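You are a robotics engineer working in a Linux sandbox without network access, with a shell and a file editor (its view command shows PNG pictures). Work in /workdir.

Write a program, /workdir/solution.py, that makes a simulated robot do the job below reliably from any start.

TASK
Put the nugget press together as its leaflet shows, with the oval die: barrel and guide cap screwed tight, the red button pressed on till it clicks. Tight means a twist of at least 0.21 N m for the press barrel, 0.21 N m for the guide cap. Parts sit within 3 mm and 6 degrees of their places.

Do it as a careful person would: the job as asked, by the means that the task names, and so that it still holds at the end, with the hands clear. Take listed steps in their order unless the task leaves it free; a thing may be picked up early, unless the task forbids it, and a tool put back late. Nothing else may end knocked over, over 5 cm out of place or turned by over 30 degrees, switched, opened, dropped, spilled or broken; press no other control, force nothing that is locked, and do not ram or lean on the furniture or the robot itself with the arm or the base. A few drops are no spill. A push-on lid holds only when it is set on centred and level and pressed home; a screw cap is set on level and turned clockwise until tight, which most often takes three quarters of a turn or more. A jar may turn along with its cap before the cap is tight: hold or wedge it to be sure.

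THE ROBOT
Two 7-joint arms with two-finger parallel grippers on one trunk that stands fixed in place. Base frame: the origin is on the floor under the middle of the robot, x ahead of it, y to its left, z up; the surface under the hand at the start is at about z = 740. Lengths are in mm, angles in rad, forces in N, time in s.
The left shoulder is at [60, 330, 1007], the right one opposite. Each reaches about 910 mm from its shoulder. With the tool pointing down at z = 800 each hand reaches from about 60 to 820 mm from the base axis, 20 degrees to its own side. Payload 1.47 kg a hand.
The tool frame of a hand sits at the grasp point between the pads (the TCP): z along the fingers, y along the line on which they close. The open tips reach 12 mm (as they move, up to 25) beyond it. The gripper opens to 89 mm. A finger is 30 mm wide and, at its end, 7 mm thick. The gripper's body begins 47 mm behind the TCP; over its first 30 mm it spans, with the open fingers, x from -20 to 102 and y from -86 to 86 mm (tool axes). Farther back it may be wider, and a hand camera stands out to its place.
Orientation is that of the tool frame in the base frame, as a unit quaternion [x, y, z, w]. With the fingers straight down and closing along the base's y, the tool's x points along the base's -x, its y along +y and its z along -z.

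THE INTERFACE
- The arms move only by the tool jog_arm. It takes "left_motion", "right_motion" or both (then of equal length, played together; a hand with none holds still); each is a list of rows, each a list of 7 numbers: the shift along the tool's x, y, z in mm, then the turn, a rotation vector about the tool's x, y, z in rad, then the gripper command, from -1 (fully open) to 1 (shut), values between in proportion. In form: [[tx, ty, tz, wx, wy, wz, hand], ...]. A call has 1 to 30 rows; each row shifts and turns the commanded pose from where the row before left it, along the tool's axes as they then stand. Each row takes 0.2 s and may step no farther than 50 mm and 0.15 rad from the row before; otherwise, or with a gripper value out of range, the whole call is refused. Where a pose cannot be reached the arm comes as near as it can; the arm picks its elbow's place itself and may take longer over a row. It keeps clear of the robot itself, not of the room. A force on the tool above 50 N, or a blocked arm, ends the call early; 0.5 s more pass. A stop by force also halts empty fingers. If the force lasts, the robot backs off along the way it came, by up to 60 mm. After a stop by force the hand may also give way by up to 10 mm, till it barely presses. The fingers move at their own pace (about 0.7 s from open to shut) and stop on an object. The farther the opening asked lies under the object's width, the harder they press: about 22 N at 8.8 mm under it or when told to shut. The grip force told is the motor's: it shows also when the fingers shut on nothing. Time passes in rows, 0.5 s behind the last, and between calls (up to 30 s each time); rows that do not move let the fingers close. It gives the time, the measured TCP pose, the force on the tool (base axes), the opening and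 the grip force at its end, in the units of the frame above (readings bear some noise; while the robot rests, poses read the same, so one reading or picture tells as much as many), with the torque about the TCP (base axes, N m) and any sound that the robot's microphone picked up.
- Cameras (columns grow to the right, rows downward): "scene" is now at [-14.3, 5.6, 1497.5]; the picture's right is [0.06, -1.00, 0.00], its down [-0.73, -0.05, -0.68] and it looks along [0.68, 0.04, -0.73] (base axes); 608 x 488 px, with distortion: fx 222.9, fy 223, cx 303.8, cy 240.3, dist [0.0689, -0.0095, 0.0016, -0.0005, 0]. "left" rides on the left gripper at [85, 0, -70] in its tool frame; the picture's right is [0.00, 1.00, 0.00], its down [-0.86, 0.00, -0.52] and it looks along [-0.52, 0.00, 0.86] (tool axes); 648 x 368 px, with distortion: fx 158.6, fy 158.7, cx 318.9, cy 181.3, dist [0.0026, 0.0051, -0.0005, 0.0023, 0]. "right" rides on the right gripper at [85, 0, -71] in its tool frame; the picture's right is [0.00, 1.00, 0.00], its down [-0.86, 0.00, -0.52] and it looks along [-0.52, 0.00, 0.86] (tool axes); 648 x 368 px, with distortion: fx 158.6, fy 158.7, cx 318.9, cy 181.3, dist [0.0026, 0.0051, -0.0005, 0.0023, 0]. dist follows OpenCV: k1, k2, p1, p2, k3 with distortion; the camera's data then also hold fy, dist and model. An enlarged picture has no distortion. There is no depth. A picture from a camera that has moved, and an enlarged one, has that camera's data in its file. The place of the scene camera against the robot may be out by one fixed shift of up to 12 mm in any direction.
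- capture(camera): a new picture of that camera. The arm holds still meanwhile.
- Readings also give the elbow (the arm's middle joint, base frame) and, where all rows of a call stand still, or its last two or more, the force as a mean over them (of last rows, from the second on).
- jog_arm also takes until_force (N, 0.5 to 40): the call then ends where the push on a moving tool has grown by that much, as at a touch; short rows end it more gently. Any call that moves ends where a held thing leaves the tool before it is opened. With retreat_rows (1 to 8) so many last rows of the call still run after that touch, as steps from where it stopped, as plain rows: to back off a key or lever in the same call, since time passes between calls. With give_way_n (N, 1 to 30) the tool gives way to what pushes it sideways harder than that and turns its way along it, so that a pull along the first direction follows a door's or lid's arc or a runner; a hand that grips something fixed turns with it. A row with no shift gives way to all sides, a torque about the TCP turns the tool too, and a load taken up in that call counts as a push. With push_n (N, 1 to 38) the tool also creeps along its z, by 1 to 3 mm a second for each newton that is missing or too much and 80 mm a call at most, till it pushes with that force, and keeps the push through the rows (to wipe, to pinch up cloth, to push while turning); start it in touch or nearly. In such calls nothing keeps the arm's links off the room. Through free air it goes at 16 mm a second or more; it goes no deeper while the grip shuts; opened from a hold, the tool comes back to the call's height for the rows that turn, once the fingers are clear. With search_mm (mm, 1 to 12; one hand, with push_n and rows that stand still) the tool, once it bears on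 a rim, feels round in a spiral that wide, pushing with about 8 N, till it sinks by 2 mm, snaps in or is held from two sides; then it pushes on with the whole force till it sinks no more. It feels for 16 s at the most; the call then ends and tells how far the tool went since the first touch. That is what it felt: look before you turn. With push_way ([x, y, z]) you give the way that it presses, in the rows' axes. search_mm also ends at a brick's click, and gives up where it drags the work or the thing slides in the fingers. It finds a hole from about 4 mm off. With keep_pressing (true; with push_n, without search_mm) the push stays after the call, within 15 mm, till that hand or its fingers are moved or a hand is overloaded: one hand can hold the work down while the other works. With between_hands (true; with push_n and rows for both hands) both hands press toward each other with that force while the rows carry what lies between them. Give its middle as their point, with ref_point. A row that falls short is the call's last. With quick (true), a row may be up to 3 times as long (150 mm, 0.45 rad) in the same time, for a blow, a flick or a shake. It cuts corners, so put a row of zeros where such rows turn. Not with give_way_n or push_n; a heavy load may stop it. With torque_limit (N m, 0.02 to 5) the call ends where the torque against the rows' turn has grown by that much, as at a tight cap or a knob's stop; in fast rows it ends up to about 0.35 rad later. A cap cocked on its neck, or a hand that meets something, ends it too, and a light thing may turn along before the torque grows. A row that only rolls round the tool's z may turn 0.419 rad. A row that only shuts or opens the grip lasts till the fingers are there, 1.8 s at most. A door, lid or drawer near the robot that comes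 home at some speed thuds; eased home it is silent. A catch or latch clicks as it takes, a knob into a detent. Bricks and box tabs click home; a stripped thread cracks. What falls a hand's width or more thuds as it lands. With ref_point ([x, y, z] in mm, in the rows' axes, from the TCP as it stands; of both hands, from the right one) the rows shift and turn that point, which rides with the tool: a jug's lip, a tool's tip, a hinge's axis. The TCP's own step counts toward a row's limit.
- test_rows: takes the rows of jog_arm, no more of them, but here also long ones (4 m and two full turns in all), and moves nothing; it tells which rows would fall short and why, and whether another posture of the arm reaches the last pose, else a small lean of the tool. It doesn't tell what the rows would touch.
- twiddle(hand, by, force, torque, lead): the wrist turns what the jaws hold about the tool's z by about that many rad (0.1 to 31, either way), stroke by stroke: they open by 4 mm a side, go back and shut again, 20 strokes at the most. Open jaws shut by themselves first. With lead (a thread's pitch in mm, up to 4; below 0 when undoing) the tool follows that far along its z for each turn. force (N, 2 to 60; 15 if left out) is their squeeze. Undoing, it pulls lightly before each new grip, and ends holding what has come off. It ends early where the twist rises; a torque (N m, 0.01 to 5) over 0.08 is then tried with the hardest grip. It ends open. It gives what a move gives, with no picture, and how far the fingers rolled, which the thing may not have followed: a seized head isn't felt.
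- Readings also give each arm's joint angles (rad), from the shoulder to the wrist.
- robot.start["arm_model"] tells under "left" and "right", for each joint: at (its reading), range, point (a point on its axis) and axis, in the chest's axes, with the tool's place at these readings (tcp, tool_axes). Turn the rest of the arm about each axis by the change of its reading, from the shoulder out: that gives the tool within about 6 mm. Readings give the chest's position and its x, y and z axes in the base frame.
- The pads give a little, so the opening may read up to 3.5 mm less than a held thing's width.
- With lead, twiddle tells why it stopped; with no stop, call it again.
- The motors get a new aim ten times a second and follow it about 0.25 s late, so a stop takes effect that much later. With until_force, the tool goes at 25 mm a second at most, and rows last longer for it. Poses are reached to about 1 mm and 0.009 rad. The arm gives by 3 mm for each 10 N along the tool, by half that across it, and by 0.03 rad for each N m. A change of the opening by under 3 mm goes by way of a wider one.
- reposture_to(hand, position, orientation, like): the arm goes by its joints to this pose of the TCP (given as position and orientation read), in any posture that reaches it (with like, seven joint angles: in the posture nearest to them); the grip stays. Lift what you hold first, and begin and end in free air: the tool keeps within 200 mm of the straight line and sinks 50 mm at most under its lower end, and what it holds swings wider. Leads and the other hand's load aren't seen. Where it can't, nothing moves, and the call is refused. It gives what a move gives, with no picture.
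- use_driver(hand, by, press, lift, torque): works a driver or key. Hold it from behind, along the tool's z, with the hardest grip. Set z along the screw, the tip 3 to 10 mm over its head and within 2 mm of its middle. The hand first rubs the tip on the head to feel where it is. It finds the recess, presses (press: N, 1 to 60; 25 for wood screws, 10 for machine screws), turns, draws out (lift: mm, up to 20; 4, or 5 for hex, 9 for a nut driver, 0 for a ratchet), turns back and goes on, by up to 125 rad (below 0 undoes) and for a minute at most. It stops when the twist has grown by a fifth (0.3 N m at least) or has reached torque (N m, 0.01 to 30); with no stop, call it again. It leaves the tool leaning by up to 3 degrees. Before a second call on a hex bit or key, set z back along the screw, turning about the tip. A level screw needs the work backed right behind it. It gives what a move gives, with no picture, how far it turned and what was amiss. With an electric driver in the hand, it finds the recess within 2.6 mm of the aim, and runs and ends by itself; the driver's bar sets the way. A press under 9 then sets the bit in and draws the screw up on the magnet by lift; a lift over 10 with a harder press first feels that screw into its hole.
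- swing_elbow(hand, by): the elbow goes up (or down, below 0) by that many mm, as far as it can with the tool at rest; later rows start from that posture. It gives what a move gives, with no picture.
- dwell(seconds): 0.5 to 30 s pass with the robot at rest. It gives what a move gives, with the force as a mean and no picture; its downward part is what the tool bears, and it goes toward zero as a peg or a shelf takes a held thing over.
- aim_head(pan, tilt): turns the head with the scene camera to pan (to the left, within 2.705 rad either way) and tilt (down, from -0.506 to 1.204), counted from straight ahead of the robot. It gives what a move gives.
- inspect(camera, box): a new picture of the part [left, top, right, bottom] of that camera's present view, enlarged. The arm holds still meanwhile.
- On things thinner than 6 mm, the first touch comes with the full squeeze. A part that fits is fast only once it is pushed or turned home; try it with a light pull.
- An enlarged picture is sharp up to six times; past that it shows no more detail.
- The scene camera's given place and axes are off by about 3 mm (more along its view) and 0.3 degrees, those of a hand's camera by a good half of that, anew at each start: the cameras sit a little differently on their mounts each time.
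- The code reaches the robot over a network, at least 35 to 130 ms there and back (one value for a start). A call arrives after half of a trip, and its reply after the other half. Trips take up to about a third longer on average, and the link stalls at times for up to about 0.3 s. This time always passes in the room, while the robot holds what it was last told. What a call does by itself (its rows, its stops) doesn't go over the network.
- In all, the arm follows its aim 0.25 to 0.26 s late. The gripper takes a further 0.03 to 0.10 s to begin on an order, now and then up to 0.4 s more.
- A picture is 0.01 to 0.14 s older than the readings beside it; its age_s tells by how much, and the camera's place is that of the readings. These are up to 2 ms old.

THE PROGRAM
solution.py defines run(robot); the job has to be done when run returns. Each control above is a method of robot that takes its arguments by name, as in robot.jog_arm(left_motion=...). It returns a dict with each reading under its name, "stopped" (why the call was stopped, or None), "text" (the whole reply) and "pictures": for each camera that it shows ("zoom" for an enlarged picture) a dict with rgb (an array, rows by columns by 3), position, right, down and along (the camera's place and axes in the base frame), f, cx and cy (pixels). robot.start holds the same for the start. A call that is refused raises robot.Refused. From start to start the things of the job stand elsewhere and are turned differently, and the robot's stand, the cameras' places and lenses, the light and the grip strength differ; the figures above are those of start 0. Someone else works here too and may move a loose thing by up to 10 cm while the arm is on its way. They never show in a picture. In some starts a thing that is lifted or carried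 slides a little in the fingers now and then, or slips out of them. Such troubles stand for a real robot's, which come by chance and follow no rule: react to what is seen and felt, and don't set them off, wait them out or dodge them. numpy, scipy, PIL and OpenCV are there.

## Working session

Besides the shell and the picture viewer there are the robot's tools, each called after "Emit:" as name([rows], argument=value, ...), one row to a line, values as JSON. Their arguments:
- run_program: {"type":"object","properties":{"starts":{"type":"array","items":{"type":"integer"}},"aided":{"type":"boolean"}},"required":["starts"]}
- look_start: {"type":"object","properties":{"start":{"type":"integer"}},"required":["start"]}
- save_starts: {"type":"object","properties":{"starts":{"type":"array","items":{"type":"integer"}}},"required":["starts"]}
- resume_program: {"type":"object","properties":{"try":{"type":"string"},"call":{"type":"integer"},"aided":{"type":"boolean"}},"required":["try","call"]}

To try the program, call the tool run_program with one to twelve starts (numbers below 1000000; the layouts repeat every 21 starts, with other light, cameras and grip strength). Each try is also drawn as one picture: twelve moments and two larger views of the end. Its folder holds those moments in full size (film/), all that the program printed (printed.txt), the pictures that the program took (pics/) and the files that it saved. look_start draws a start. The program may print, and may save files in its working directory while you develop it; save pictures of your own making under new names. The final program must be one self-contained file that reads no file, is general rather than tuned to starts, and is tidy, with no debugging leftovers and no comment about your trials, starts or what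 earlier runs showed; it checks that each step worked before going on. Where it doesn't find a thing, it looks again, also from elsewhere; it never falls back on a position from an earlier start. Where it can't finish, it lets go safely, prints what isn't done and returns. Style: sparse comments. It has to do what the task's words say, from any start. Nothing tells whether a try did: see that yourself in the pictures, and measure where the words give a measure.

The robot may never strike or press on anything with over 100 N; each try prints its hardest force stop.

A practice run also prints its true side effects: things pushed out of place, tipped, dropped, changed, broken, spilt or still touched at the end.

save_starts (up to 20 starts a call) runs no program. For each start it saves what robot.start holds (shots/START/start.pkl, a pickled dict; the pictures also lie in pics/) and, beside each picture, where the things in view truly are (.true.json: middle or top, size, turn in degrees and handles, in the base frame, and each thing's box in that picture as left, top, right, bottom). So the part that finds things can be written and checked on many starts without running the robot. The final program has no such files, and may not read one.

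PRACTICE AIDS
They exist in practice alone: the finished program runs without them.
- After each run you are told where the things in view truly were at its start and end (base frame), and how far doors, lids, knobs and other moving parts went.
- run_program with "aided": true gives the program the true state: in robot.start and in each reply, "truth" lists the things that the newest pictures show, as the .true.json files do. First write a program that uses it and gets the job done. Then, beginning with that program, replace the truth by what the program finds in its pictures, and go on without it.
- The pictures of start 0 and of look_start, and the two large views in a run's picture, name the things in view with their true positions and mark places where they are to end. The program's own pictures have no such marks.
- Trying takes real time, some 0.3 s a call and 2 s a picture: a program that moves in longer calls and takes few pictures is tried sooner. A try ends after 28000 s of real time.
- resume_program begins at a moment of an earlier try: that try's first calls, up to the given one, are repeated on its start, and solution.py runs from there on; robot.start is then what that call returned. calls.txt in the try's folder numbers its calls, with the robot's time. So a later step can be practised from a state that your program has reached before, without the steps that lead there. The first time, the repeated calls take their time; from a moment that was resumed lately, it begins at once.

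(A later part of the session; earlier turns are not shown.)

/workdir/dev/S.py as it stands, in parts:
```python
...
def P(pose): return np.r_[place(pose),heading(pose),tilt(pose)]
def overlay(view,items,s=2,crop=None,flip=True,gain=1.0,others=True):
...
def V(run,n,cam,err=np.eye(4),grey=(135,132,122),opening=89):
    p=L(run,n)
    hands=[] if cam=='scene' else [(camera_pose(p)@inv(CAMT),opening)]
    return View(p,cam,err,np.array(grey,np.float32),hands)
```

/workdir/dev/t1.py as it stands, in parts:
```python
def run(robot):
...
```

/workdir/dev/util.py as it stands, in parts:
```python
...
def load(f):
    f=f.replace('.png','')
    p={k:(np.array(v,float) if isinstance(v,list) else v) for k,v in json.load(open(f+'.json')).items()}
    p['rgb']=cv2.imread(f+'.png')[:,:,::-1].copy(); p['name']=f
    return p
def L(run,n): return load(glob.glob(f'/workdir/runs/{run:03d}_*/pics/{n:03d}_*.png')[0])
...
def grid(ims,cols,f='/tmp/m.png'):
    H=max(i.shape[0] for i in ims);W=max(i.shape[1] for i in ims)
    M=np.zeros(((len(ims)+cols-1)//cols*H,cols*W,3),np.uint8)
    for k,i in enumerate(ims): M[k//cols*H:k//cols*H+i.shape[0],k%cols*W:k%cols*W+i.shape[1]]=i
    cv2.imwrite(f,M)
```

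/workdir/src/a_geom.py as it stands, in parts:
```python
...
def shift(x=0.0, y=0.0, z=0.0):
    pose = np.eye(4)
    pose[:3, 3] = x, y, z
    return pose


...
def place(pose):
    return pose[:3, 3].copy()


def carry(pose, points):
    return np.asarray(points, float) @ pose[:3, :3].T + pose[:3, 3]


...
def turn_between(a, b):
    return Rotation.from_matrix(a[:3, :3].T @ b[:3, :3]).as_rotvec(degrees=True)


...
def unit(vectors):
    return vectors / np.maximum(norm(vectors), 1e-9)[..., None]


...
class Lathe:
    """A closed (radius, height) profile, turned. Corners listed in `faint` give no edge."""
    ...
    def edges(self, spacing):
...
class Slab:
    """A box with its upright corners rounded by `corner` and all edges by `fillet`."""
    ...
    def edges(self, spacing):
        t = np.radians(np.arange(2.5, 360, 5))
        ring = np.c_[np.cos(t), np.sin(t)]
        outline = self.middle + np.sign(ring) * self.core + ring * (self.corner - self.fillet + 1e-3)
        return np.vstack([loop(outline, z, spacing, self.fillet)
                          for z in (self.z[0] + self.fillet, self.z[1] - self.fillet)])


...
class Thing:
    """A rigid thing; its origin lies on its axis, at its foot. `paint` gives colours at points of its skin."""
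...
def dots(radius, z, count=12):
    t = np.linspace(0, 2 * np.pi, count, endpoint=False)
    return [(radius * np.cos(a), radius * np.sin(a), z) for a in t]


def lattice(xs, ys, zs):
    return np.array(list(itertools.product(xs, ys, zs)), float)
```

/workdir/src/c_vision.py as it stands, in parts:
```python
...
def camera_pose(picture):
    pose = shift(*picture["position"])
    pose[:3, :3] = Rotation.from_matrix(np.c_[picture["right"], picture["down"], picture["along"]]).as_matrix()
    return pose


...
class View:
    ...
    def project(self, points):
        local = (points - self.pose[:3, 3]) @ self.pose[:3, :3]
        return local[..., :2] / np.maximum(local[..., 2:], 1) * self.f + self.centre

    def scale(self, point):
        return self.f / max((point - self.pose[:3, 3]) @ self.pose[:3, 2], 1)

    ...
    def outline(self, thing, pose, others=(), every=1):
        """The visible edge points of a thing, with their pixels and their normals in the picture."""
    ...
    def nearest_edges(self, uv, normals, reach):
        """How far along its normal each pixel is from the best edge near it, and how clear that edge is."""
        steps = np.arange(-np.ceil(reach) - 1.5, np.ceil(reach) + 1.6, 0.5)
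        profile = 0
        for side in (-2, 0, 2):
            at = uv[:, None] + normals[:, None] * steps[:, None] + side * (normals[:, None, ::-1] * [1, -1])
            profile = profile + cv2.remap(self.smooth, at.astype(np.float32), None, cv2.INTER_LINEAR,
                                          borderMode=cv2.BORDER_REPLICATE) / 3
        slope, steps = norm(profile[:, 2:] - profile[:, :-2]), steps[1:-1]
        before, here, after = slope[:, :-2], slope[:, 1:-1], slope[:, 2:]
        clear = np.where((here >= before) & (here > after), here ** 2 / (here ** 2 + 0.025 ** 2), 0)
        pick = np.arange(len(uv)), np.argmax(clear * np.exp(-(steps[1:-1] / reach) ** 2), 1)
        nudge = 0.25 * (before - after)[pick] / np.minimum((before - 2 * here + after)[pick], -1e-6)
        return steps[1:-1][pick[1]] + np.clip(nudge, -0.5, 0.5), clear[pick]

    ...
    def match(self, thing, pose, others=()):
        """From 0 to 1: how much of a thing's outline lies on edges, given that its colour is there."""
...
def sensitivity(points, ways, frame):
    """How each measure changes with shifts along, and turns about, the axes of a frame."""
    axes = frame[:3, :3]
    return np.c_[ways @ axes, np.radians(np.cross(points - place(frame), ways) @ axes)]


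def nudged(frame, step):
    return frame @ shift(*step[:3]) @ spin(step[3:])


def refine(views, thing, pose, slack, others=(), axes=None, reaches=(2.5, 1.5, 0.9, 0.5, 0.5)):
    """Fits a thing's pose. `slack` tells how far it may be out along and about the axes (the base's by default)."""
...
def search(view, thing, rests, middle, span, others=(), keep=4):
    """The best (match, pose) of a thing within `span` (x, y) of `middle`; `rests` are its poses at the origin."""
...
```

View /tmp/m.png

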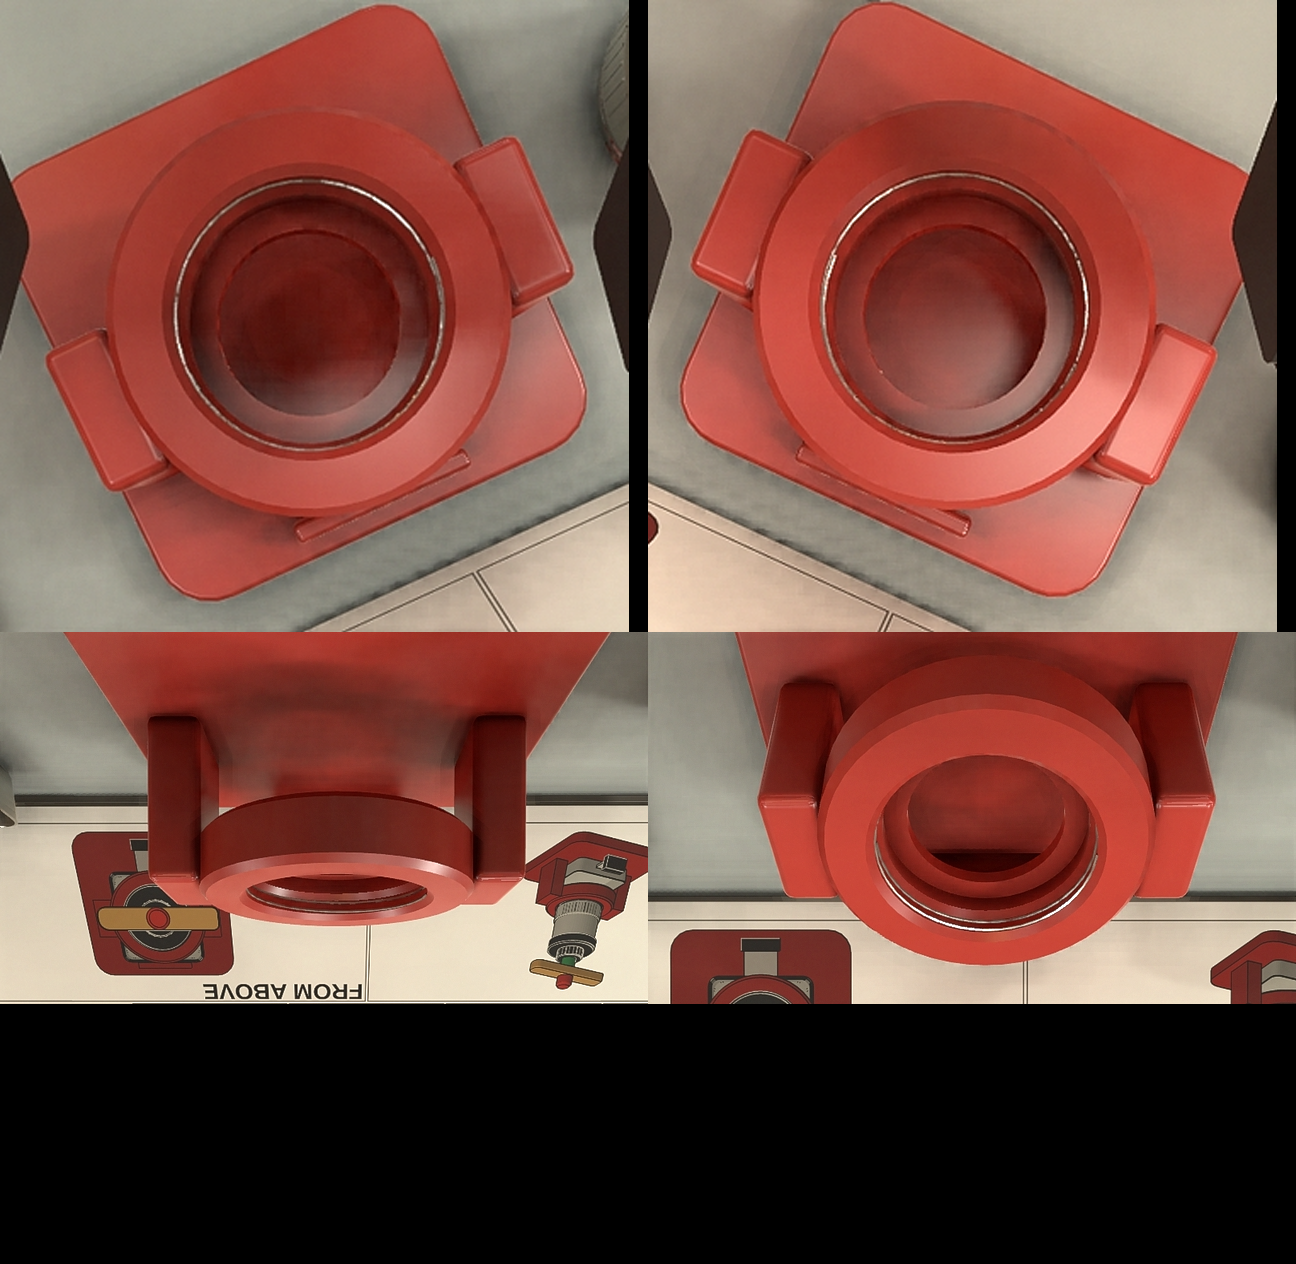

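```bash
cd /workdir && cat > dev/dims.py <<'E'
from S import *
from scipy.spatial import cKDTree
def groups(thing,spacing):
    # label each edge row with a curve id
    lab=[];names=[]
    for si,sh in enumerate((*thing.solids,*thing.holes)):
        e=sh.edges(spacing)
        for row in e:
            if isinstance(sh,Slab):
                n=np.array([row[4],-row[3]]); k=('x+' if n[0]>.97 else 'x-' if n[0]<-.97 else 'y' if abs(n[1])>.97 else 'c')
                key=(si,k,round(row[2],2))
            elif isinstance(sh,Bore):
                key=(si,'a' if abs(row[4])>.7 else 'b',round(row[2],2))
            elif row[5]==1: key=(si,'wall',round(row[6],2))
            else: key=(si,'r%.2f'%np.hypot(*row[:2]),round(row[2],2))
            if key not in names: names.append(key)
            lab.append(names.index(key))
    e=np.vstack([sh.edges(spacing) for sh in (*thing.solids,*thing.holes)]); lab=np.array(lab)
    return np.r_[lab,lab[e[:,6]>0]],names
def dims(views,thing,pose,errors,spacing,reach=1.5,camslack=1,others=(),slack=(5,5,1e-3,1e-3,1e-3,5),its=4,ds=1.5):
    lab,names=groups(thing,spacing); assert len(lab)==len(thing.edges)
    cams=sorted({v.camera for v in views}); n0=6+6*len(cams)
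    sl=np.r_[slack,np.tile(np.array([2.5,2.5,2.5,.25,.25,.25])*camslack,len(cams)),np.tile([ds,ds],len(names))]
    E0=thing.edges.copy(); out=np.c_[E0[:,4],-E0[:,3],0*E0[:,0]]; wall=E0[:,5]==1
    D=np.zeros((len(names),2))
    for it in range(its):
        r=reach*(1,.8,.6,.5,.5,.5)[it]
        E=E0.copy(); E[:,:3]+=out*D[lab,0:1]; E[~wall,2]+=D[lab,1][~wall]; E[wall,6]+=np.sign(E0[wall,6])*D[lab,0][wall]
        N=np.diag(1/sl**2); st=np.zeros(len(sl)); st[n0:]=D.ravel()
        if camslack>=1:
            for i,c in enumerate(cams): st[6+6*i:12+6*i]=np.r_[place(errors[c]),turn_between(np.eye(4),errors[c])]
        b=-N@st; cnt=np.zeros((len(names),3))
        for v in views:
            def pts(E):
                p,t=carry(pose,E[:,:3]),E[:,3:6]@pose[:3,:3].T; a=unit(np.cross(t,unit(p-place(v.pose)))); return p+a*E[:,6:],t,a
            p0,t,a=pts(E0); vis,_,_=v.outline(thing,pose,others)
            if not len(vis): continue
            idx=cKDTree(p0).query(vis)[1]; p=pts(E)[0][idx]
            uv=v.project(p); run=unit(v.project(p+.1*t[idx])-uv); nr=np.c_[-run[:,1],run[:,0]]
            sc=v.scale(p.mean(0)); rr=max(r*sc,1.5); miss,clear=v.nearest_edges(uv,nr,rr)
            ways=np.stack([np.sum((v.project(p+.1*ax)-uv)*nr,1) for ax in np.eye(3)],1)/.1/sc
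            w=clear/(1+(2.5*miss/rr)**2)**2/(.25**2+(1/sc)**2); miss=miss/sc
            J=np.zeros((len(p),len(sl))); J[:,:6]=sensitivity(p,ways,pose); c=6+6*cams.index(v.camera); J[:,c:c+6]=-sensitivity(p,ways,v.pose)
            o=np.where(wall[idx,None],a[idx]*np.sign(E0[idx,6:]),out[idx]@pose[:3,:3].T)
            J[np.arange(len(p)),n0+2*lab[idx]]=np.sum(ways*o,1); J[np.arange(len(p)),n0+2*lab[idx]+1]=(ways@pose[:3,2])*~wall[idx]
            N+=(J.T*w)@J; b+=(J.T*w)@miss
            np.add.at(cnt,lab[idx],np.c_[np.ones(len(p)),clear,clear*(np.abs(miss)<max(.25,.6/sc))])
        s=np.linalg.solve(N,b); pose=nudged(pose,s[:6]); D+=s[n0:].reshape(-1,2)
        for i,c in enumerate(cams): errors[c]=nudged(errors[c],s[6+6*i:12+6*i])
        for v in views: v.pose=v.stated@errors[v.camera]
    sd=np.sqrt(np.diag(np.linalg.inv(N)))[n0:].reshape(-1,2)
    print(thing.name,P(pose))
    if camslack>=1:
        for c in cams: print(c,place(errors[c]),turn_between(np.eye(4),errors[c]))
    for k,n in enumerate(names):
        if cnt[k,0]>4: print('  %-22s n %4d clear %.2f hit %.2f  dr %5.2f(%.2f) dz %5.2f(%.2f)'%(n,cnt[k,0],cnt[k,1]/cnt[k,0],cnt[k,2]/cnt[k,0],D[k,0],sd[k,0],D[k,1],sd[k,1]))
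    return pose
E
cat > /tmp/a.py <<'E'
import sys; sys.path.insert(0,'/workdir/dev')
from dims import *
import pickle
errors=pickle.load(open('/tmp/err.pkl','rb'))
views=[V(13,n,'left',errors['left']) for n in (12,16,19,23,26)]+[V(13,n,'right',errors['right']) for n in (54,58,61,64)]+[V(4,n,'left',errors['left']) for n in (13,16,20)]
T=Thing("stand", [
    Lathe((22, 46), (41.5, 46), (41.5, 62), (39.5, 64), (30.3, 64), (28.3, 62), (28.3, 56), (27, 56),
          (27, 50), (22, 50)),
    Slab((-74, 54), (-63, 63), (0, 14), 14, 2),
    Slab((-15, 15), (40.5, 55), (12, 60), 2, 2), Slab((-15, 15), (-55, -40.5), (12, 60), 2, 2)],
    paint=[("red", dots(35, 64) + list(lattice([-62, -50], [-52, 52], [14])))], period=360, spacing=2)
pose=dims(views,T,shift(723,30,740),errors,2,reach=2,its=6)
pickle.dump(errors,open('/tmp/err2.pkl','wb'))
E
python /tmp/a.py
```

```text
stand [722.88  30.17 740.    -0.21   0.  ]
left [-0.91  2.07 -1.37] [0.13 0.23 0.31]
right [-1.    0.73 -1.07] [0.   0.14 0.34]
  (0, 'r22.00', np.float64(46.0)) n  625 clear 0.92 hit 0.41  dr -1.10(0.04) dz  2.19(0.19)
  (0, 'r41.50', np.float64(46.0)) n  158 clear 0.78 hit 0.19  dr -0.05(0.09) dz -0.09(0.12)
  (0, 'r41.49', np.float64(46.0)) n  134 clear 0.77 hit 0.22  dr -0.11(0.09) dz -0.10(0.14)
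  (0, 'r41.50', np.float64(62.0)) n  807 clear 0.86 hit 0.23  dr  0.28(0.04) dz  0.55(0.10)
  (0, 'r41.49', np.float64(62.0)) n  694 clear 0.85 hit 0.23  dr  0.36(0.04) dz  0.35(0.11)
  (0, 'r39.50', np.float64(64.0)) n  912 clear 0.83 hit 0.34  dr  0.91(0.03) dz -0.46(0.08)
  (0, 'r39.49', np.float64(64.0)) n  576 clear 0.83 hit 0.36  dr  0.88(0.04) dz -0.36(0.09)
  (0, 'r30.30', np.float64(64.0)) n 1140 clear 0.86 hit 0.40  dr -0.09(0.03) dz  0.03(0.07)
  (0, 'r28.30', np.float64(62.0)) n 1021 clear 0.95 hit 0.44  dr  0.01(0.03) dz -0.41(0.08)
  (0, 'r28.30', np.float64(56.0)) n  832 clear 0.99 hit 0.52  dr  0.29(0.03) dz  0.17(0.10)
  (0, 'r27.00', np.float64(56.0)) n  906 clear 0.93 hit 0.32  dr -0.42(0.03) dz  0.51(0.10)
  (0, 'r27.00', np.float64(50.0)) n  777 clear 0.93 hit 0.42  dr -0.09(0.03) dz  0.09(0.12)
  (0, 'r22.00', np.float64(50.0)) n  752 clear 0.75 hit 0.22  dr -0.40(0.04) dz  0.73(0.11)
  (0, 'wall', np.float64(41.5)) n   14 clear 0.54 hit 0.25  dr  0.20(0.27) dz  0.00(1.50)
  (1, 'x-', np.float64(2.0)) n   95 clear 0.99 hit 0.57  dr -0.56(0.10) dz  0.38(1.36)
  (1, 'x+', np.float64(12.0)) n  395 clear 0.98 hit 0.84  dr -0.01(0.06) dz  0.17(0.24)
  (1, 'c', np.float64(12.0)) n  195 clear 0.95 hit 0.46  dr  0.08(0.17) dz -0.11(0.46)
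  (1, 'y', np.float64(12.0)) n  785 clear 0.82 hit 0.47  dr  0.77(0.07) dz -1.81(0.25)
  (1, 'x-', np.float64(12.0)) n  394 clear 0.93 hit 0.43  dr  0.06(0.07) dz -0.34(0.19)
  (2, 'y', np.float64(14.0)) n    7 clear 0.95 hit 0.70  dr -0.19(0.26) dz  0.02(1.50)
  (2, 'x+', np.float64(14.0)) n    9 clear 0.91 hit 0.40  dr -0.53(0.30) dz  0.04(1.49)
  (2, 'c', np.float64(58.0)) n   23 clear 0.84 hit 0.27  dr -0.12(0.18) dz  0.05(0.34)
  (2, 'y', np.float64(58.0)) n  159 clear 0.86 hit 0.47  dr  0.49(0.09) dz -1.17(0.28)
  (2, 'x-', np.float64(58.0)) n   55 clear 0.96 hit 0.40  dr  0.19(0.10) dz -0.54(0.18)
  (2, 'x+', np.float64(58.0)) n   59 clear 0.89 hit 0.44  dr -0.56(0.11) dz  1.82(0.21)
  (3, 'y', np.float64(14.0)) n    5 clear 0.97 hit 0.39  dr  0.33(0.38) dz -0.00(1.50)
  (3, 'x+', np.float64(14.0)) n   10 clear 0.90 hit 0.65  dr  0.60(0.22) dz  0.11(1.47)
  (3, 'c', np.float64(58.0)) n   22 clear 0.74 hit 0.36  dr -0.07(0.16) dz  1.22(0.64)
  (3, 'y', np.float64(58.0)) n  155 clear 0.85 hit 0.40  dr  0.08(0.10) dz  0.27(0.28)
  (3, 'x-', np.float64(58.0)) n   54 clear 0.95 hit 0.44  dr -0.04(0.10) dz  0.90(0.17)
  (3, 'x+', np.float64(58.0)) n   60 clear 0.95 hit 0.38  dr  0.73(0.11) dz  1.17(0.18)
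```

```bash
cd /workdir && cat > /tmp/a.py <<'E'
import sys; sys.path.insert(0,'/workdir/dev')
from dims import *
import pickle
errors=pickle.load(open('/tmp/err2.pkl','rb'))
ims=[]
for n,c,(x0,y0) in ((19,'left',(380,60)),(16,'left',(130,150)),(61,'right',(150,150)),(12,'left',(330,60))):
    v=V(13,n,c,errors[c])
    im=v.rgb[::-1,::-1,::-1][y0:y0+100,x0:x0+150]
    ims.append(cv2.resize(np.clip(im*1.3,0,255).astype(np.uint8),None,fx=4,fy=4,interpolation=cv2.INTER_NEAREST))
    gx,gy=(cv2.Sobel(v.smooth, cv2.CV_32F, *d) / 8 for d in ((1, 0), (0, 1)))
    g=np.sqrt((gx**2+gy**2).sum(-1))*2
    print(np.percentile(g,[25,50,75,90,97,99]))
    g=g[::-1,::-1][y0:y0+100,x0:x0+150]
    ims.append(cv2.resize(cv2.applyColorMap(np.clip(g*255/.6,0,255).astype(np.uint8),cv2.COLORMAP_TURBO),None,fx=4,fy=4,interpolation=cv2.INTER_NEAREST))
grid(ims[:6],2)
E
python /tmp/a.py
```

```text
[0.01 0.02 0.06 0.21 0.54 0.91]
[0.01 0.02 0.07 0.24 0.59 0.94]
[0.01 0.03 0.08 0.27 0.63 0.96]
[0.01 0.02 0.06 0.21 0.54 0.97]
```

View /tmp/m.png

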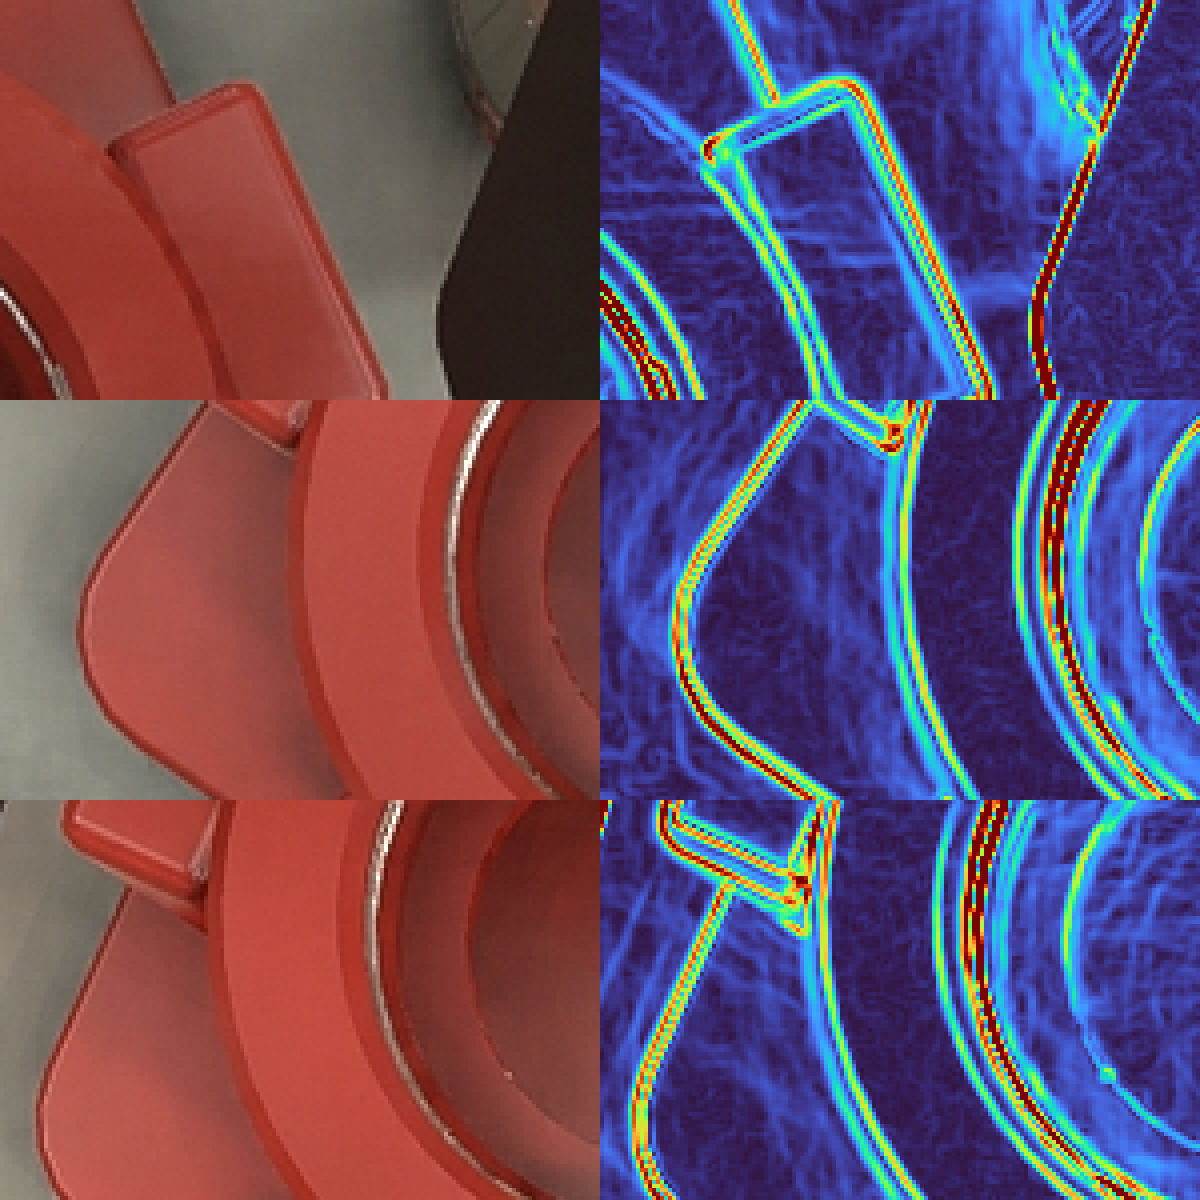

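```bash
cd /workdir && sed -i 's/0.025 \*\* 2/0.04 ** 2/' src/c_vision.py && sed -i "s/key=(si,k,round(row\[2\],2))/key=(si,k,float(round(row[2],2)))/; s/'r%.2f'%np.hypot(\*row\[:2\]),round(row\[2\],2)/'r%.1f'%(np.hypot(*row[:2])+.01),float(round(row[2],2))/; s/else 'b',round(row\[2\],2)/else 'b',float(round(row[2],2))/; s/'wall',round(row\[6\],2)/'wall',float(round(row[6],2))/" dev/dims.py && cat > /tmp/a.py <<'E'
import sys; sys.path.insert(0,'/workdir/dev')
from dims import *
import pickle
errors=pickle.load(open('/tmp/err2.pkl','rb'))
views=[V(13,n,'left',errors['left']) for n in (12,16,19,23,26)]+[V(13,n,'right',errors['right']) for n in (54,58,61,64)]+[V(4,n,'left',errors['left']) for n in (13,16,20)]
T=Thing("stand", [
    Lathe((21, 46), (42, 46), (42, 62), (40, 64), (30.2, 64), (28.2, 62), (28.2, 56), (26.8, 56),
          (26.8, 50), (21, 50),faint=(0,5,6)),
    Slab((-74, 54), (-63.5, 63.5), (0, 14), 14, 2),
    Slab((-15, 15), (41, 55), (12, 60), 2, 2), Slab((-15, 15), (-55, -41), (12, 60), 2, 2)],
    paint=[("red", dots(35, 64) + list(lattice([-62, -50], [-52, 52], [14])))], period=360, spacing=2)
pose=dims(views,T,shift(723,30,740),errors,2,reach=1.5,its=6)
pickle.dump(errors,open('/tmp/err3.pkl','wb'))
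grid([overlay(v,[(T,pose)],2,crop=(640,560)) for v in (views[2],views[4],views[9],views[10])],2)
E
python /tmp/a.py
```

```text
stand [722.77  30.08 740.     0.     0.  ]
left [-0.68  1.51 -2.32] [0.   0.16 0.17]
right [-0.97  0.77 -1.98] [0.03 0.11 0.17]
  (0, 'r42.0', 46.0)     n  293 clear 0.67 hit 0.27  dr  0.41(0.07) dz -0.18(0.11)
  (0, 'r42.0', 62.0)     n 1508 clear 0.74 hit 0.40  dr  0.55(0.03) dz -0.17(0.09)
  (0, 'r40.0', 64.0)     n 1500 clear 0.72 hit 0.40  dr  0.66(0.03) dz -0.48(0.08)
  (0, 'r30.2', 64.0)     n 1128 clear 0.78 hit 0.45  dr  0.24(0.03) dz -0.21(0.08)
  (0, 'r26.8', 56.0)     n  908 clear 0.85 hit 0.36  dr -0.16(0.04) dz  0.15(0.11)
  (0, 'r26.8', 50.0)     n  773 clear 0.84 hit 0.47  dr  0.24(0.04) dz -0.61(0.14)
  (0, 'r21.0', 50.0)     n  710 clear 0.83 hit 0.51  dr -0.25(0.03) dz -0.21(0.13)
  (0, 'wall', 42.0)      n   14 clear 0.46 hit 0.09  dr  0.34(0.53) dz  0.00(1.50)
  (1, 'x-', 2.0)         n   97 clear 0.98 hit 0.50  dr -0.41(0.11) dz  0.21(1.37)
  (1, 'x+', 12.0)        n  402 clear 0.97 hit 0.79  dr  0.20(0.07) dz  0.43(0.29)
  (1, 'c', 12.0)         n  177 clear 0.91 hit 0.46  dr  0.04(0.20) dz  0.10(0.59)
  (1, 'y', 12.0)         n  801 clear 0.77 hit 0.39  dr  0.71(0.08) dz -1.32(0.29)
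  (1, 'x-', 12.0)        n  399 clear 0.86 hit 0.53  dr  0.36(0.08) dz -0.45(0.20)
  (2, 'y', 14.0)         n    7 clear 0.86 hit 0.54  dr -0.23(0.32) dz  0.01(1.50)
  (2, 'x+', 14.0)        n    7 clear 0.70 hit 0.45  dr -0.44(0.36) dz  0.02(1.49)
  (2, 'c', 58.0)         n   45 clear 0.78 hit 0.26  dr -0.10(0.14) dz  0.36(0.51)
  (2, 'y', 58.0)         n  157 clear 0.79 hit 0.42  dr  0.44(0.15) dz  0.14(0.44)
  (2, 'x-', 58.0)        n   44 clear 0.94 hit 0.50  dr -0.06(0.12) dz -0.90(0.19)
  (2, 'x+', 58.0)        n   48 clear 0.73 hit 0.25  dr -0.34(0.15) dz  1.32(0.22)
  (3, 'y', 14.0)         n    5 clear 0.86 hit 0.86  dr -0.01(0.28) dz  0.00(1.50)
  (3, 'x+', 14.0)        n    5 clear 0.89 hit 0.34  dr  0.63(0.38) dz  0.02(1.50)
  (3, 'c', 58.0)         n   43 clear 0.83 hit 0.39  dr -0.09(0.12) dz  0.74(0.30)
  (3, 'y', 58.0)         n  154 clear 0.79 hit 0.27  dr  0.55(0.13) dz -0.54(0.32)
  (3, 'x-', 58.0)        n   44 clear 0.91 hit 0.54  dr  0.23(0.11) dz  0.57(0.19)
  (3, 'x+', 58.0)        n   48 clear 0.88 hit 0.33  dr  0.52(0.15) dz  0.92(0.24)
```

View /tmp/m.png

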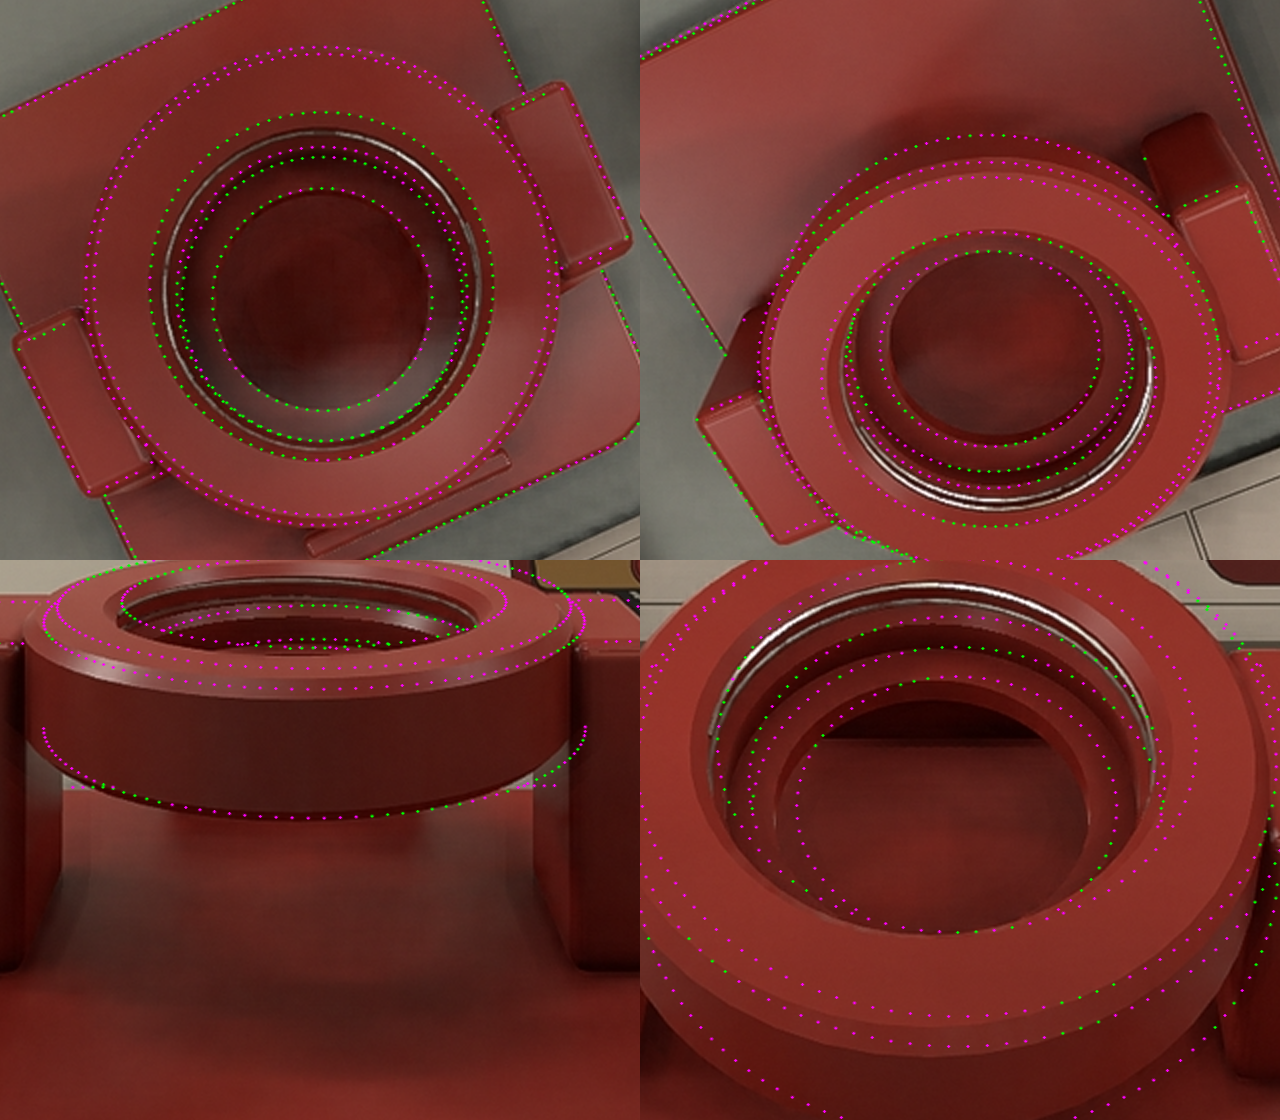

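```bash
cd /workdir && cat > /tmp/a.py <<'E'
import sys; sys.path.insert(0,'/workdir/dev')
from dims import *
T=Thing("stand", [
    Lathe((21, 46), (42.5, 46), (42.5, 62), (40.5, 64), (30.4, 64), (28.4, 62), (28.4, 56), (26.8, 56),
          (26.8, 50), (21, 50),faint=(0,5,6)),
    Slab((-74.5, 54.5), (-64.5, 64.5), (0, 14), 14, 2),
    Slab((-15, 15), (41, 55.5), (12, 60), 2, 2), Slab((-15, 15), (-55.5, -41), (12, 60), 2, 2)],
    paint=[("red", dots(35, 64) + list(lattice([-62, -50], [-52, 52], [14])))], period=360, spacing=2)
true=shift(723,30,740)
for run,c,ns in ((13,'left',(12,16,19,23,26)),(4,'left',(13,16,20)),(13,'right',(54,58,61,64))):
  for n in ns:
    v=V(run,n,c)
    best=(0,None)
    for dz in (-3,0,3):
        m,p=search(v,T,[shift(z=740+dz)],place(true),(10,10))
        p=refine([v],T,p,np.array([5,5,5,.5,.5,2]),reaches=(1.5,1.5,1,1,.7,.5,.5,.5))
        m=v.match(T,p)
        if m>best[0]: best=m,p
    m,p=best
    ring=np.array([0,0,60.])
    d=(carry(p,ring)-carry(true,ring))@v.pose[:3,:3]; loc=carry(inv(v.pose),carry(true,ring))
    rot=v.pose[:3,:3].T@turn_between(true,p)
    d0=d-loc*d[2]/loc[2]
    print(run,n,c,'m %.2f'%m,'ring in cam',loc,'off',d,'lat',d0[:2],'rot',rot)
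E
python /tmp/a.py; head -30 runs/004_start0/calls.txt | cut -c1-200
```

```text
13 12 left m 0.74 ring in cam [  0.57 -69.93 303.8 ] off [-0.14 -0.84  0.83] lat [-0.14 -0.65] rot [ 0.31  0.03 -0.03]
13 16 left m 0.79 ring in cam [  1.06  33.82 190.04] off [-0.14 -3.27  2.71] lat [-0.15 -3.76] rot [0.04 0.06 0.13]
13 19 left m 0.71 ring in cam [  1.37  39.23 162.9 ] off [ 0.36 -1.33  2.42] lat [ 0.34 -1.91] rot [0.04 0.07 0.14]
13 23 left m 0.67 ring in cam [  0.97  30.91 189.4 ] off [ 0.3  -1.14  1.57] lat [ 0.3 -1.4] rot [-0.07  0.03  0.1 ]
13 26 left m 0.65 ring in cam [  1.28 -14.92 213.14] off [-1.28 -1.05  1.27] lat [-1.29 -0.96] rot [ 0.19  0.07 -0.04]
4 13 left m 0.68 ring in cam [ -1.44 -53.89 197.31] off [ 2.54 -2.55  2.07] lat [ 2.56 -1.99] rot [-0.13  0.27  0.06]
4 16 left m 0.66 ring in cam [ -1.65 -66.04 193.94] off [ 3.2  -2.    1.82] lat [ 3.21 -1.38] rot [-0.11 -0.09  0.24]
4 20 left m 0.67 ring in cam [ -2.04 -57.4  187.17] off [ 2.48 -1.84  1.79] lat [ 2.5  -1.29] rot [0.03 0.17 0.06]
13 54 right m 0.77 ring in cam [  1.   -71.54 302.34] off [0.23 0.1  0.57] lat [0.23 0.24] rot [ 0.57 -0.15  0.05]
13 58 right m 0.70 ring in cam [  0.51  29.68 189.5 ] off [ 1.1  -0.45  2.72] lat [ 1.1  -0.88] rot [ 0.19 -0.23 -0.05]
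13 61 right m 0.69 ring in cam [  0.71  39.97 163.75] off [ 0.46 -0.53  2.27] lat [ 0.45 -1.08] rot [ 0.2  -0.19  0.04]
13 64 right m 0.81 ring in cam [ -0.22  30.99 188.88] off [ 0.42 -0.72  1.62] lat [ 0.42 -0.98] rot [ 0.27 -0.12 -0.08]
1 1.8 s jog_arm
2 3.9 s jog_arm
3 7.2 s jog_arm
4 7.3 s capture
5 7.3 s inspect
6 7.4 s inspect
7 7.5 s inspect
8 7.6 s inspect
9 7.6 s inspect
10 9.4 s jog_arm
11 9.4 s capture
12 9.5 s inspect
13 10.9 s jog_arm
14 10.9 s capture
15 11.0 s inspect
16 13.0 s jog_arm
17 13.0 s capture
18 13.1 s inspect
19 13.8 s jog_arm
20 13.9 s capture
21 13.9 s inspect
22 15.7 s jog_arm
23 15.7 s capture
24 15.8 s inspect
25 17.2 s jog_arm
26 19.7 s jog_arm
27 19.8 s capture
28 19.8 s inspect
29 20.8 s jog_arm
30 20.9 s capture
```

```bash
cd /workdir && cat > /tmp/a.py <<'E'
import sys; sys.path.insert(0,'/workdir/dev')
from S import *
for run,ns in ((13,(12,16,19,23,26,54,58,61,64)),(4,(6,7,8,9,10,13,16,20))):
  for n in ns:
    try:
        a,b=L(run,n-1),L(run,n)
        print(run,n,a['position'],b['position']-a['position'],turn_between(camera_pose(a),camera_pose(b)),a['age_s'],b['age_s'],b['along'])
    except Exception as e: print(run,n,e)
E
python /tmp/a.py; cat runs/004_start0/printed.txt | head -20 | cut -c1-220; cat runs/013_start0/printed.txt | head -20 | cut -c1-220; ls runs/004_start0/pics | grep png | head -30
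```

```text
13 12 [ 641.2   69.7 1098.3] [ 0.1  0.1 -0.1] [-0.    0.01 -0.01] 0.101 0.104 [ 0.06 -0.03 -1.  ]
13 16 [739.9  43.5 992.6] [ 0.2 -0.1 -0.8] [ 0.   -0.08  0.07] 0.11 0.104 [ 0.05  0.04 -1.  ]
13 19 [749.8  19.8 966.1] [-0.9 -0.6 -0.9] [-0.02 -0.01  0.18] 0.117 0.12 [ 0.06 -0.03 -1.  ]
13 23 [726.4  11.7 991. ] [0. 0. 0.] [ 0.  0. -0.] 0.121 0.114 [ 0.02 -0.06 -1.  ]
13 26 [633.2  74.  988.8] [0.1 0.3 0. ] [-0.   -0.03 -0.02] 0.104 0.121 [ 0.37 -0.18 -0.91]
13 54 [ 640.1   -7.3 1096.8] [ 0.1 -0.2  0.3] [ 0.04 -0.    0.01] 0.118 0.121 [ 0.06  0.03 -1.  ]
13 58 [739.   23.1 990.7] [ 0.2 -0.1  0.3] [ 0.04 -0.02 -0.  ] 0.094 0.121 [ 0.06 -0.03 -1.  ]
13 61 [749.3  42.7 966.1] [ 0.1 -0.1 -0.1] [-0.01  0.    0.02] 0.12 0.114 [ 0.06  0.03 -1.  ]
13 64 [727.5  47.1 990.4] [ 0.  -0.1  0.2] [ 0.02  0.01 -0.02] 0.096 0.113 [ 0.02  0.07 -1.  ]
4 6 [ 593.4   46.  1012.4] [0.  0.1 0. ] [-0.    0.01  0.  ] 0.116 0.109 [1.   0.   0.02]
4 7 [ 593.4   46.1 1012.4] [0.1 0.  0. ] [ 0.01 -0.    0.  ] 0.109 0.113 [1.   0.   0.02]
4 8 [ 593.5   46.1 1012.4] [-0.1  0.1  0. ] [ 0.  0. -0.] 0.113 0.106 [1.   0.   0.02]
4 9 [ 593.4   46.2 1012.4] [ 0.  -0.1  0. ] [0. 0. 0.] 0.106 0.12 [1.   0.   0.02]
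4 10 [ 593.4   46.1 1012.4] [0. 0. 0.] [ 0. -0. -0.] 0.12 0.103 [1.   0.   0.02]
4 13 [524.4  31.8 848.8] [0.  0.  0.1] [ 0.   -0.01  0.01] 0.115 0.098 [ 1.   -0.    0.03]
4 16 [585.4  30.8 952. ] [ 0.   0.5 -0.2] [-0.03  0.06  0.01] 0.122 0.126 [ 0.87  0.   -0.48]
4 20 [644.6  31.2 979.4] [0. 0. 0.] [0.   0.01 0.  ] 0.105 0.098 [ 0.65  0.   -0.76]
go left [ 420.  330. 1050.] -> [ 420.2  331.8 1049.6] rot err 0.004 F [0.4, -0.8, 0.3] T [0.01, 0.03, 0.02] w 89.0 None
go right [ 450. -330. 1050.] -> [ 450.3 -328.6 1049.9] rot err 0.000 F [-0.2, 0.6, 0.9] T [0.0, -0.02, 0.03] w 88.8 None
go left [ 697.04   46.   1051.08] -> [ 696.8   45.  1051.3] rot err 0.003 F [0.4, -0.4, 0.2] T [0.0, -0.01, 0.01] w 89.0 None
go left [628.18  30.   887.02] -> [627.7  30.5 888.5] rot err 0.005 F [-0.1, 0.6, 0.4] T [0.0, -0.02, 0.0] w 89.0 None
go left [693.05  30.   935.09] -> [693.9  29.7 934.1] rot err 0.004 F [0.1, 0.1, -0.1] T [0.02, 0.04, 0.01] w 89.0 None
go left [784.55  30.   916.3 ] -> [739.9  30.3 924.7] rot err 0.341 F [0.8, 0.3, -0.3] T [0.01, -0.04, -0.02] w 89.0 None
go left [775.55 158.   896.3 ] -> [739.8  33.2 923.3] rot err 0.333 F [0.0, -0.1, 0.4] T [-0.02, 0.02, 0.0] w 89.0 None
go left [679.55 189.   876.3 ] -> [680.9 189.1 876.2] rot err 0.004 F [-0.3, 0.2, 0.4] T [-0.04, 0.01, -0.01] w 89.0 None
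go left [560. 180. 950.] -> [558.3 180.8 949.6] rot err 0.008 F [0.3, -0.3, -0.3] T [-0.02, 0.0, -0.01] w 89.0 None
go left [532.83 189.   869.  ] -> [532.3 186.9 869.7] rot err 0.008 F [-1.6, 0.1, 0.1] T [0.01, -0.04, -0.02] w 89.0 None
go left [600.39 158.   888.86] -> [600.1 157.2 889.1] rot err 0.003 F [-0.5, 0.2, 0.2] T [0.02, -0.01, -0.02] w 89.0 None
go left [603.2  253.   924.12] -> [603.5 255.3 925.2] rot err 0.003 F [1.2, -0.4, 0.0] T [0.02, 0.02, 0.03] w 89.0 None
go left [ 420.  330. 1050.] -> [ 421.2  329.3 1048.2] rot err 0.008 F [0.3, -0.8, 0.0] T [-0.01, 0.0, 0.02] w 89.0 None
go right [ 793.55 -132.    866.3 ] -> [ 710.8 -181.6  912.1] rot err 0.046 F [-0.5, -0.3, 0.1] T [-0.02, -0.01, -0.01] w 88.8 None
go right [ 762.55 -207.    866.3 ] -> [ 712.5 -182.3  909.3] rot err 0.045 F [-0.8, 0.9, -0.9] T [-0.04, -0.02, 0.03] w 88.8 None
go right [655.55 -89.   856.3 ] -> [655.8 -89.8 856.6] rot err 0.008 F [0.0, -0.7, -0.6] T [-0.02, 0.0, 0.02] w 88.8 None
go right [ 651.55 -170.    846.3 ] -> [ 649.8 -168.8  845.9] rot err 0.004 F [-0.3, 0.1, 0.2] T [0.0, 0.02, 0.0] w 88.8 None
go right [499.18 -89.   857.02] -> [500.  -88.6 856.6] rot err 0.004 F [-1.1, 0.3, 0.4] T [0.0, 0.0, 0.0] w 88.8 None
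go right [ 495.18 -170.    857.02] -> [ 495.2 -169.9  856.1] rot err 0.006 F [0.2, 0.1, -0.4] T [0.02, 0.0, 0.0] w 88.8 None
go right [ 624.83 -150.    864.  ] -> [ 624.3 -152.2  866.8] rot err 0.007 F [0.7, -0.6, -0.7] T [-0.02, 0.01, -0.03] w 88.8 None
home left [500.3, 290.3, 980.0] [0.152, -0.326, -0.08, 2.45, 0.059, 0.677, -0.232] 3.5
home right [500.1, -290.3, 979.8] [0.098, -0.326, -0.03, 2.45, 0.087, 0.677, -0.248] 8.5
go l [523.43 158.22 888.  ] -> [523.1 160.7 889.7] F [-0.2, 1.2, 0.5] T [-0.02, 0.02, -0.03] w 89.0 
go r [ 722. -132.  845.] -> [ 719.3 -132.   843.6] F [0.0, -0.1, -0.4] T [0.04, 0.04, 0.02] w 88.8 
go r [ 625.47 -252.89  830.  ] -> [ 624.8 -249.7  832.2] F [-0.3, 1.4, 0.1] T [-0.03, 0.01, -0.04] w 88.8 
000_left.png
000_right.png
000_scene.png
005_left.png
006_zoom.png
007_zoom.png
008_zoom.png
009_zoom.png
010_zoom.png
012_left.png
013_zoom.png
015_left.png
016_zoom.png
019_left.png
020_zoom.png
022_left.png
023_zoom.png
025_left.png
026_zoom.png
030_left.png
031_zoom.png
033_left.png
034_zoom.png
036_left.png
037_zoom.png
038_left.png
039_zoom.png
040_left.png
041_zoom.png
045_right.png
```

```bash
cd /workdir && cat > /tmp/a.py <<'E'
import sys; sys.path.insert(0,'/workdir/dev')
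from S import *
a=cv2.imread('runs/004_start0/pics/000_left.png').astype(float);b=cv2.imread('runs/013_start0/pics/000_left.png').astype(float)
print(np.abs(a-b).mean(), np.abs(a-b).max())
ims=[cv2.imread(f'shots/{s}/pics/000_{h}.png') for s in range(20) for h in ('left','right')]
med=np.median(np.array(ims),0).astype(np.uint8)
g=lambda i:cv2.resize(np.clip(i[130:368,150:500]*1.8,0,255).astype(np.uint8),None,fx=1.8,fy=1.8,interpolation=cv2.INTER_CUBIC)
grid([g(ims[0]),g(ims[2]),g(ims[5]),g(med)],2)
for s in range(6):
    import pickle; st=pickle.load(open(f'shots/{s}/start.pkl','rb'))
    for h in ('left','right'):
        p=st['pictures'][h]; T=shift(*st[h+'_position']); T[:3,:3]=Rotation.from_quat(st[h+'_orientation']).as_matrix()
        C=inv(T)@camera_pose(p); print(s,h,place(C),C[:3,2],p['f'],p['cx'],p['cy'],p['rgb'].shape, st['chest position'],st['chest axes'][0])
E
python /tmp/a.py
```

```text
0.0 0.0
0 left [ 84.9   1.2 -70.2] [-0.52  0.    0.86] 158.6 318.9 181.3 (368, 648, 3) [0.1, -0.0, 1007.0] [1.0, 0.0004, 0.0]
0 right [ 86.1   0.  -70. ] [-0.52  0.    0.86] 158.6 318.9 181.3 (368, 648, 3) [0.1, -0.0, 1007.0] [1.0, 0.0004, 0.0]
1 left [ 83.7   0.6 -69.8] [-0.52  0.    0.86] 158.6 318.9 181.3 (368, 648, 3) [-0.0, -0.1, 1006.9] [1.0, 0.0004, 0.0]
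1 right [ 85.8   0.6 -69.7] [-0.52 -0.    0.86] 158.6 318.9 181.3 (368, 648, 3) [-0.0, -0.1, 1006.9] [1.0, 0.0004, 0.0]
2 left [ 86.5   0.  -69.7] [-0.52  0.    0.86] 158.6 318.9 181.3 (368, 648, 3) [0.1, -0.2, 1007.0] [1.0, 0.0004, 0.0]
2 right [ 84.8  -0.9 -69.7] [-0.52  0.    0.86] 158.6 318.9 181.3 (368, 648, 3) [0.1, -0.2, 1007.0] [1.0, 0.0004, 0.0]
3 left [ 86.1  -1.  -70. ] [-0.52 -0.    0.86] 158.6 318.9 181.3 (368, 648, 3) [0.0, -0.0, 1007.1] [1.0, 0.0004, 0.0]
3 right [ 84.5  -0.4 -69.9] [-0.52 -0.    0.86] 158.6 318.9 181.3 (368, 648, 3) [0.0, -0.0, 1007.1] [1.0, 0.0004, 0.0]
4 left [ 85.5   0.9 -70.3] [-0.52  0.    0.86] 158.6 318.9 181.3 (368, 648, 3) [-0.0, -0.0, 1007.0] [1.0, 0.0004, 0.0]
4 right [ 85.4  -0.2 -70.2] [-0.52  0.    0.86] 158.6 318.9 181.3 (368, 648, 3) [-0.0, -0.0, 1007.0] [1.0, 0.0004, 0.0]
5 left [ 86.2   0.7 -70.1] [-0.52  0.    0.86] 158.6 318.9 181.3 (368, 648, 3) [0.1, -0.2, 1006.9] [1.0, 0.0, 0.0]
5 right [ 85.2  -0.9 -70.2] [-0.52  0.    0.86] 158.6 318.9 181.3 (368, 648, 3) [0.1, -0.2, 1006.9] [1.0, 0.0, 0.0]
```

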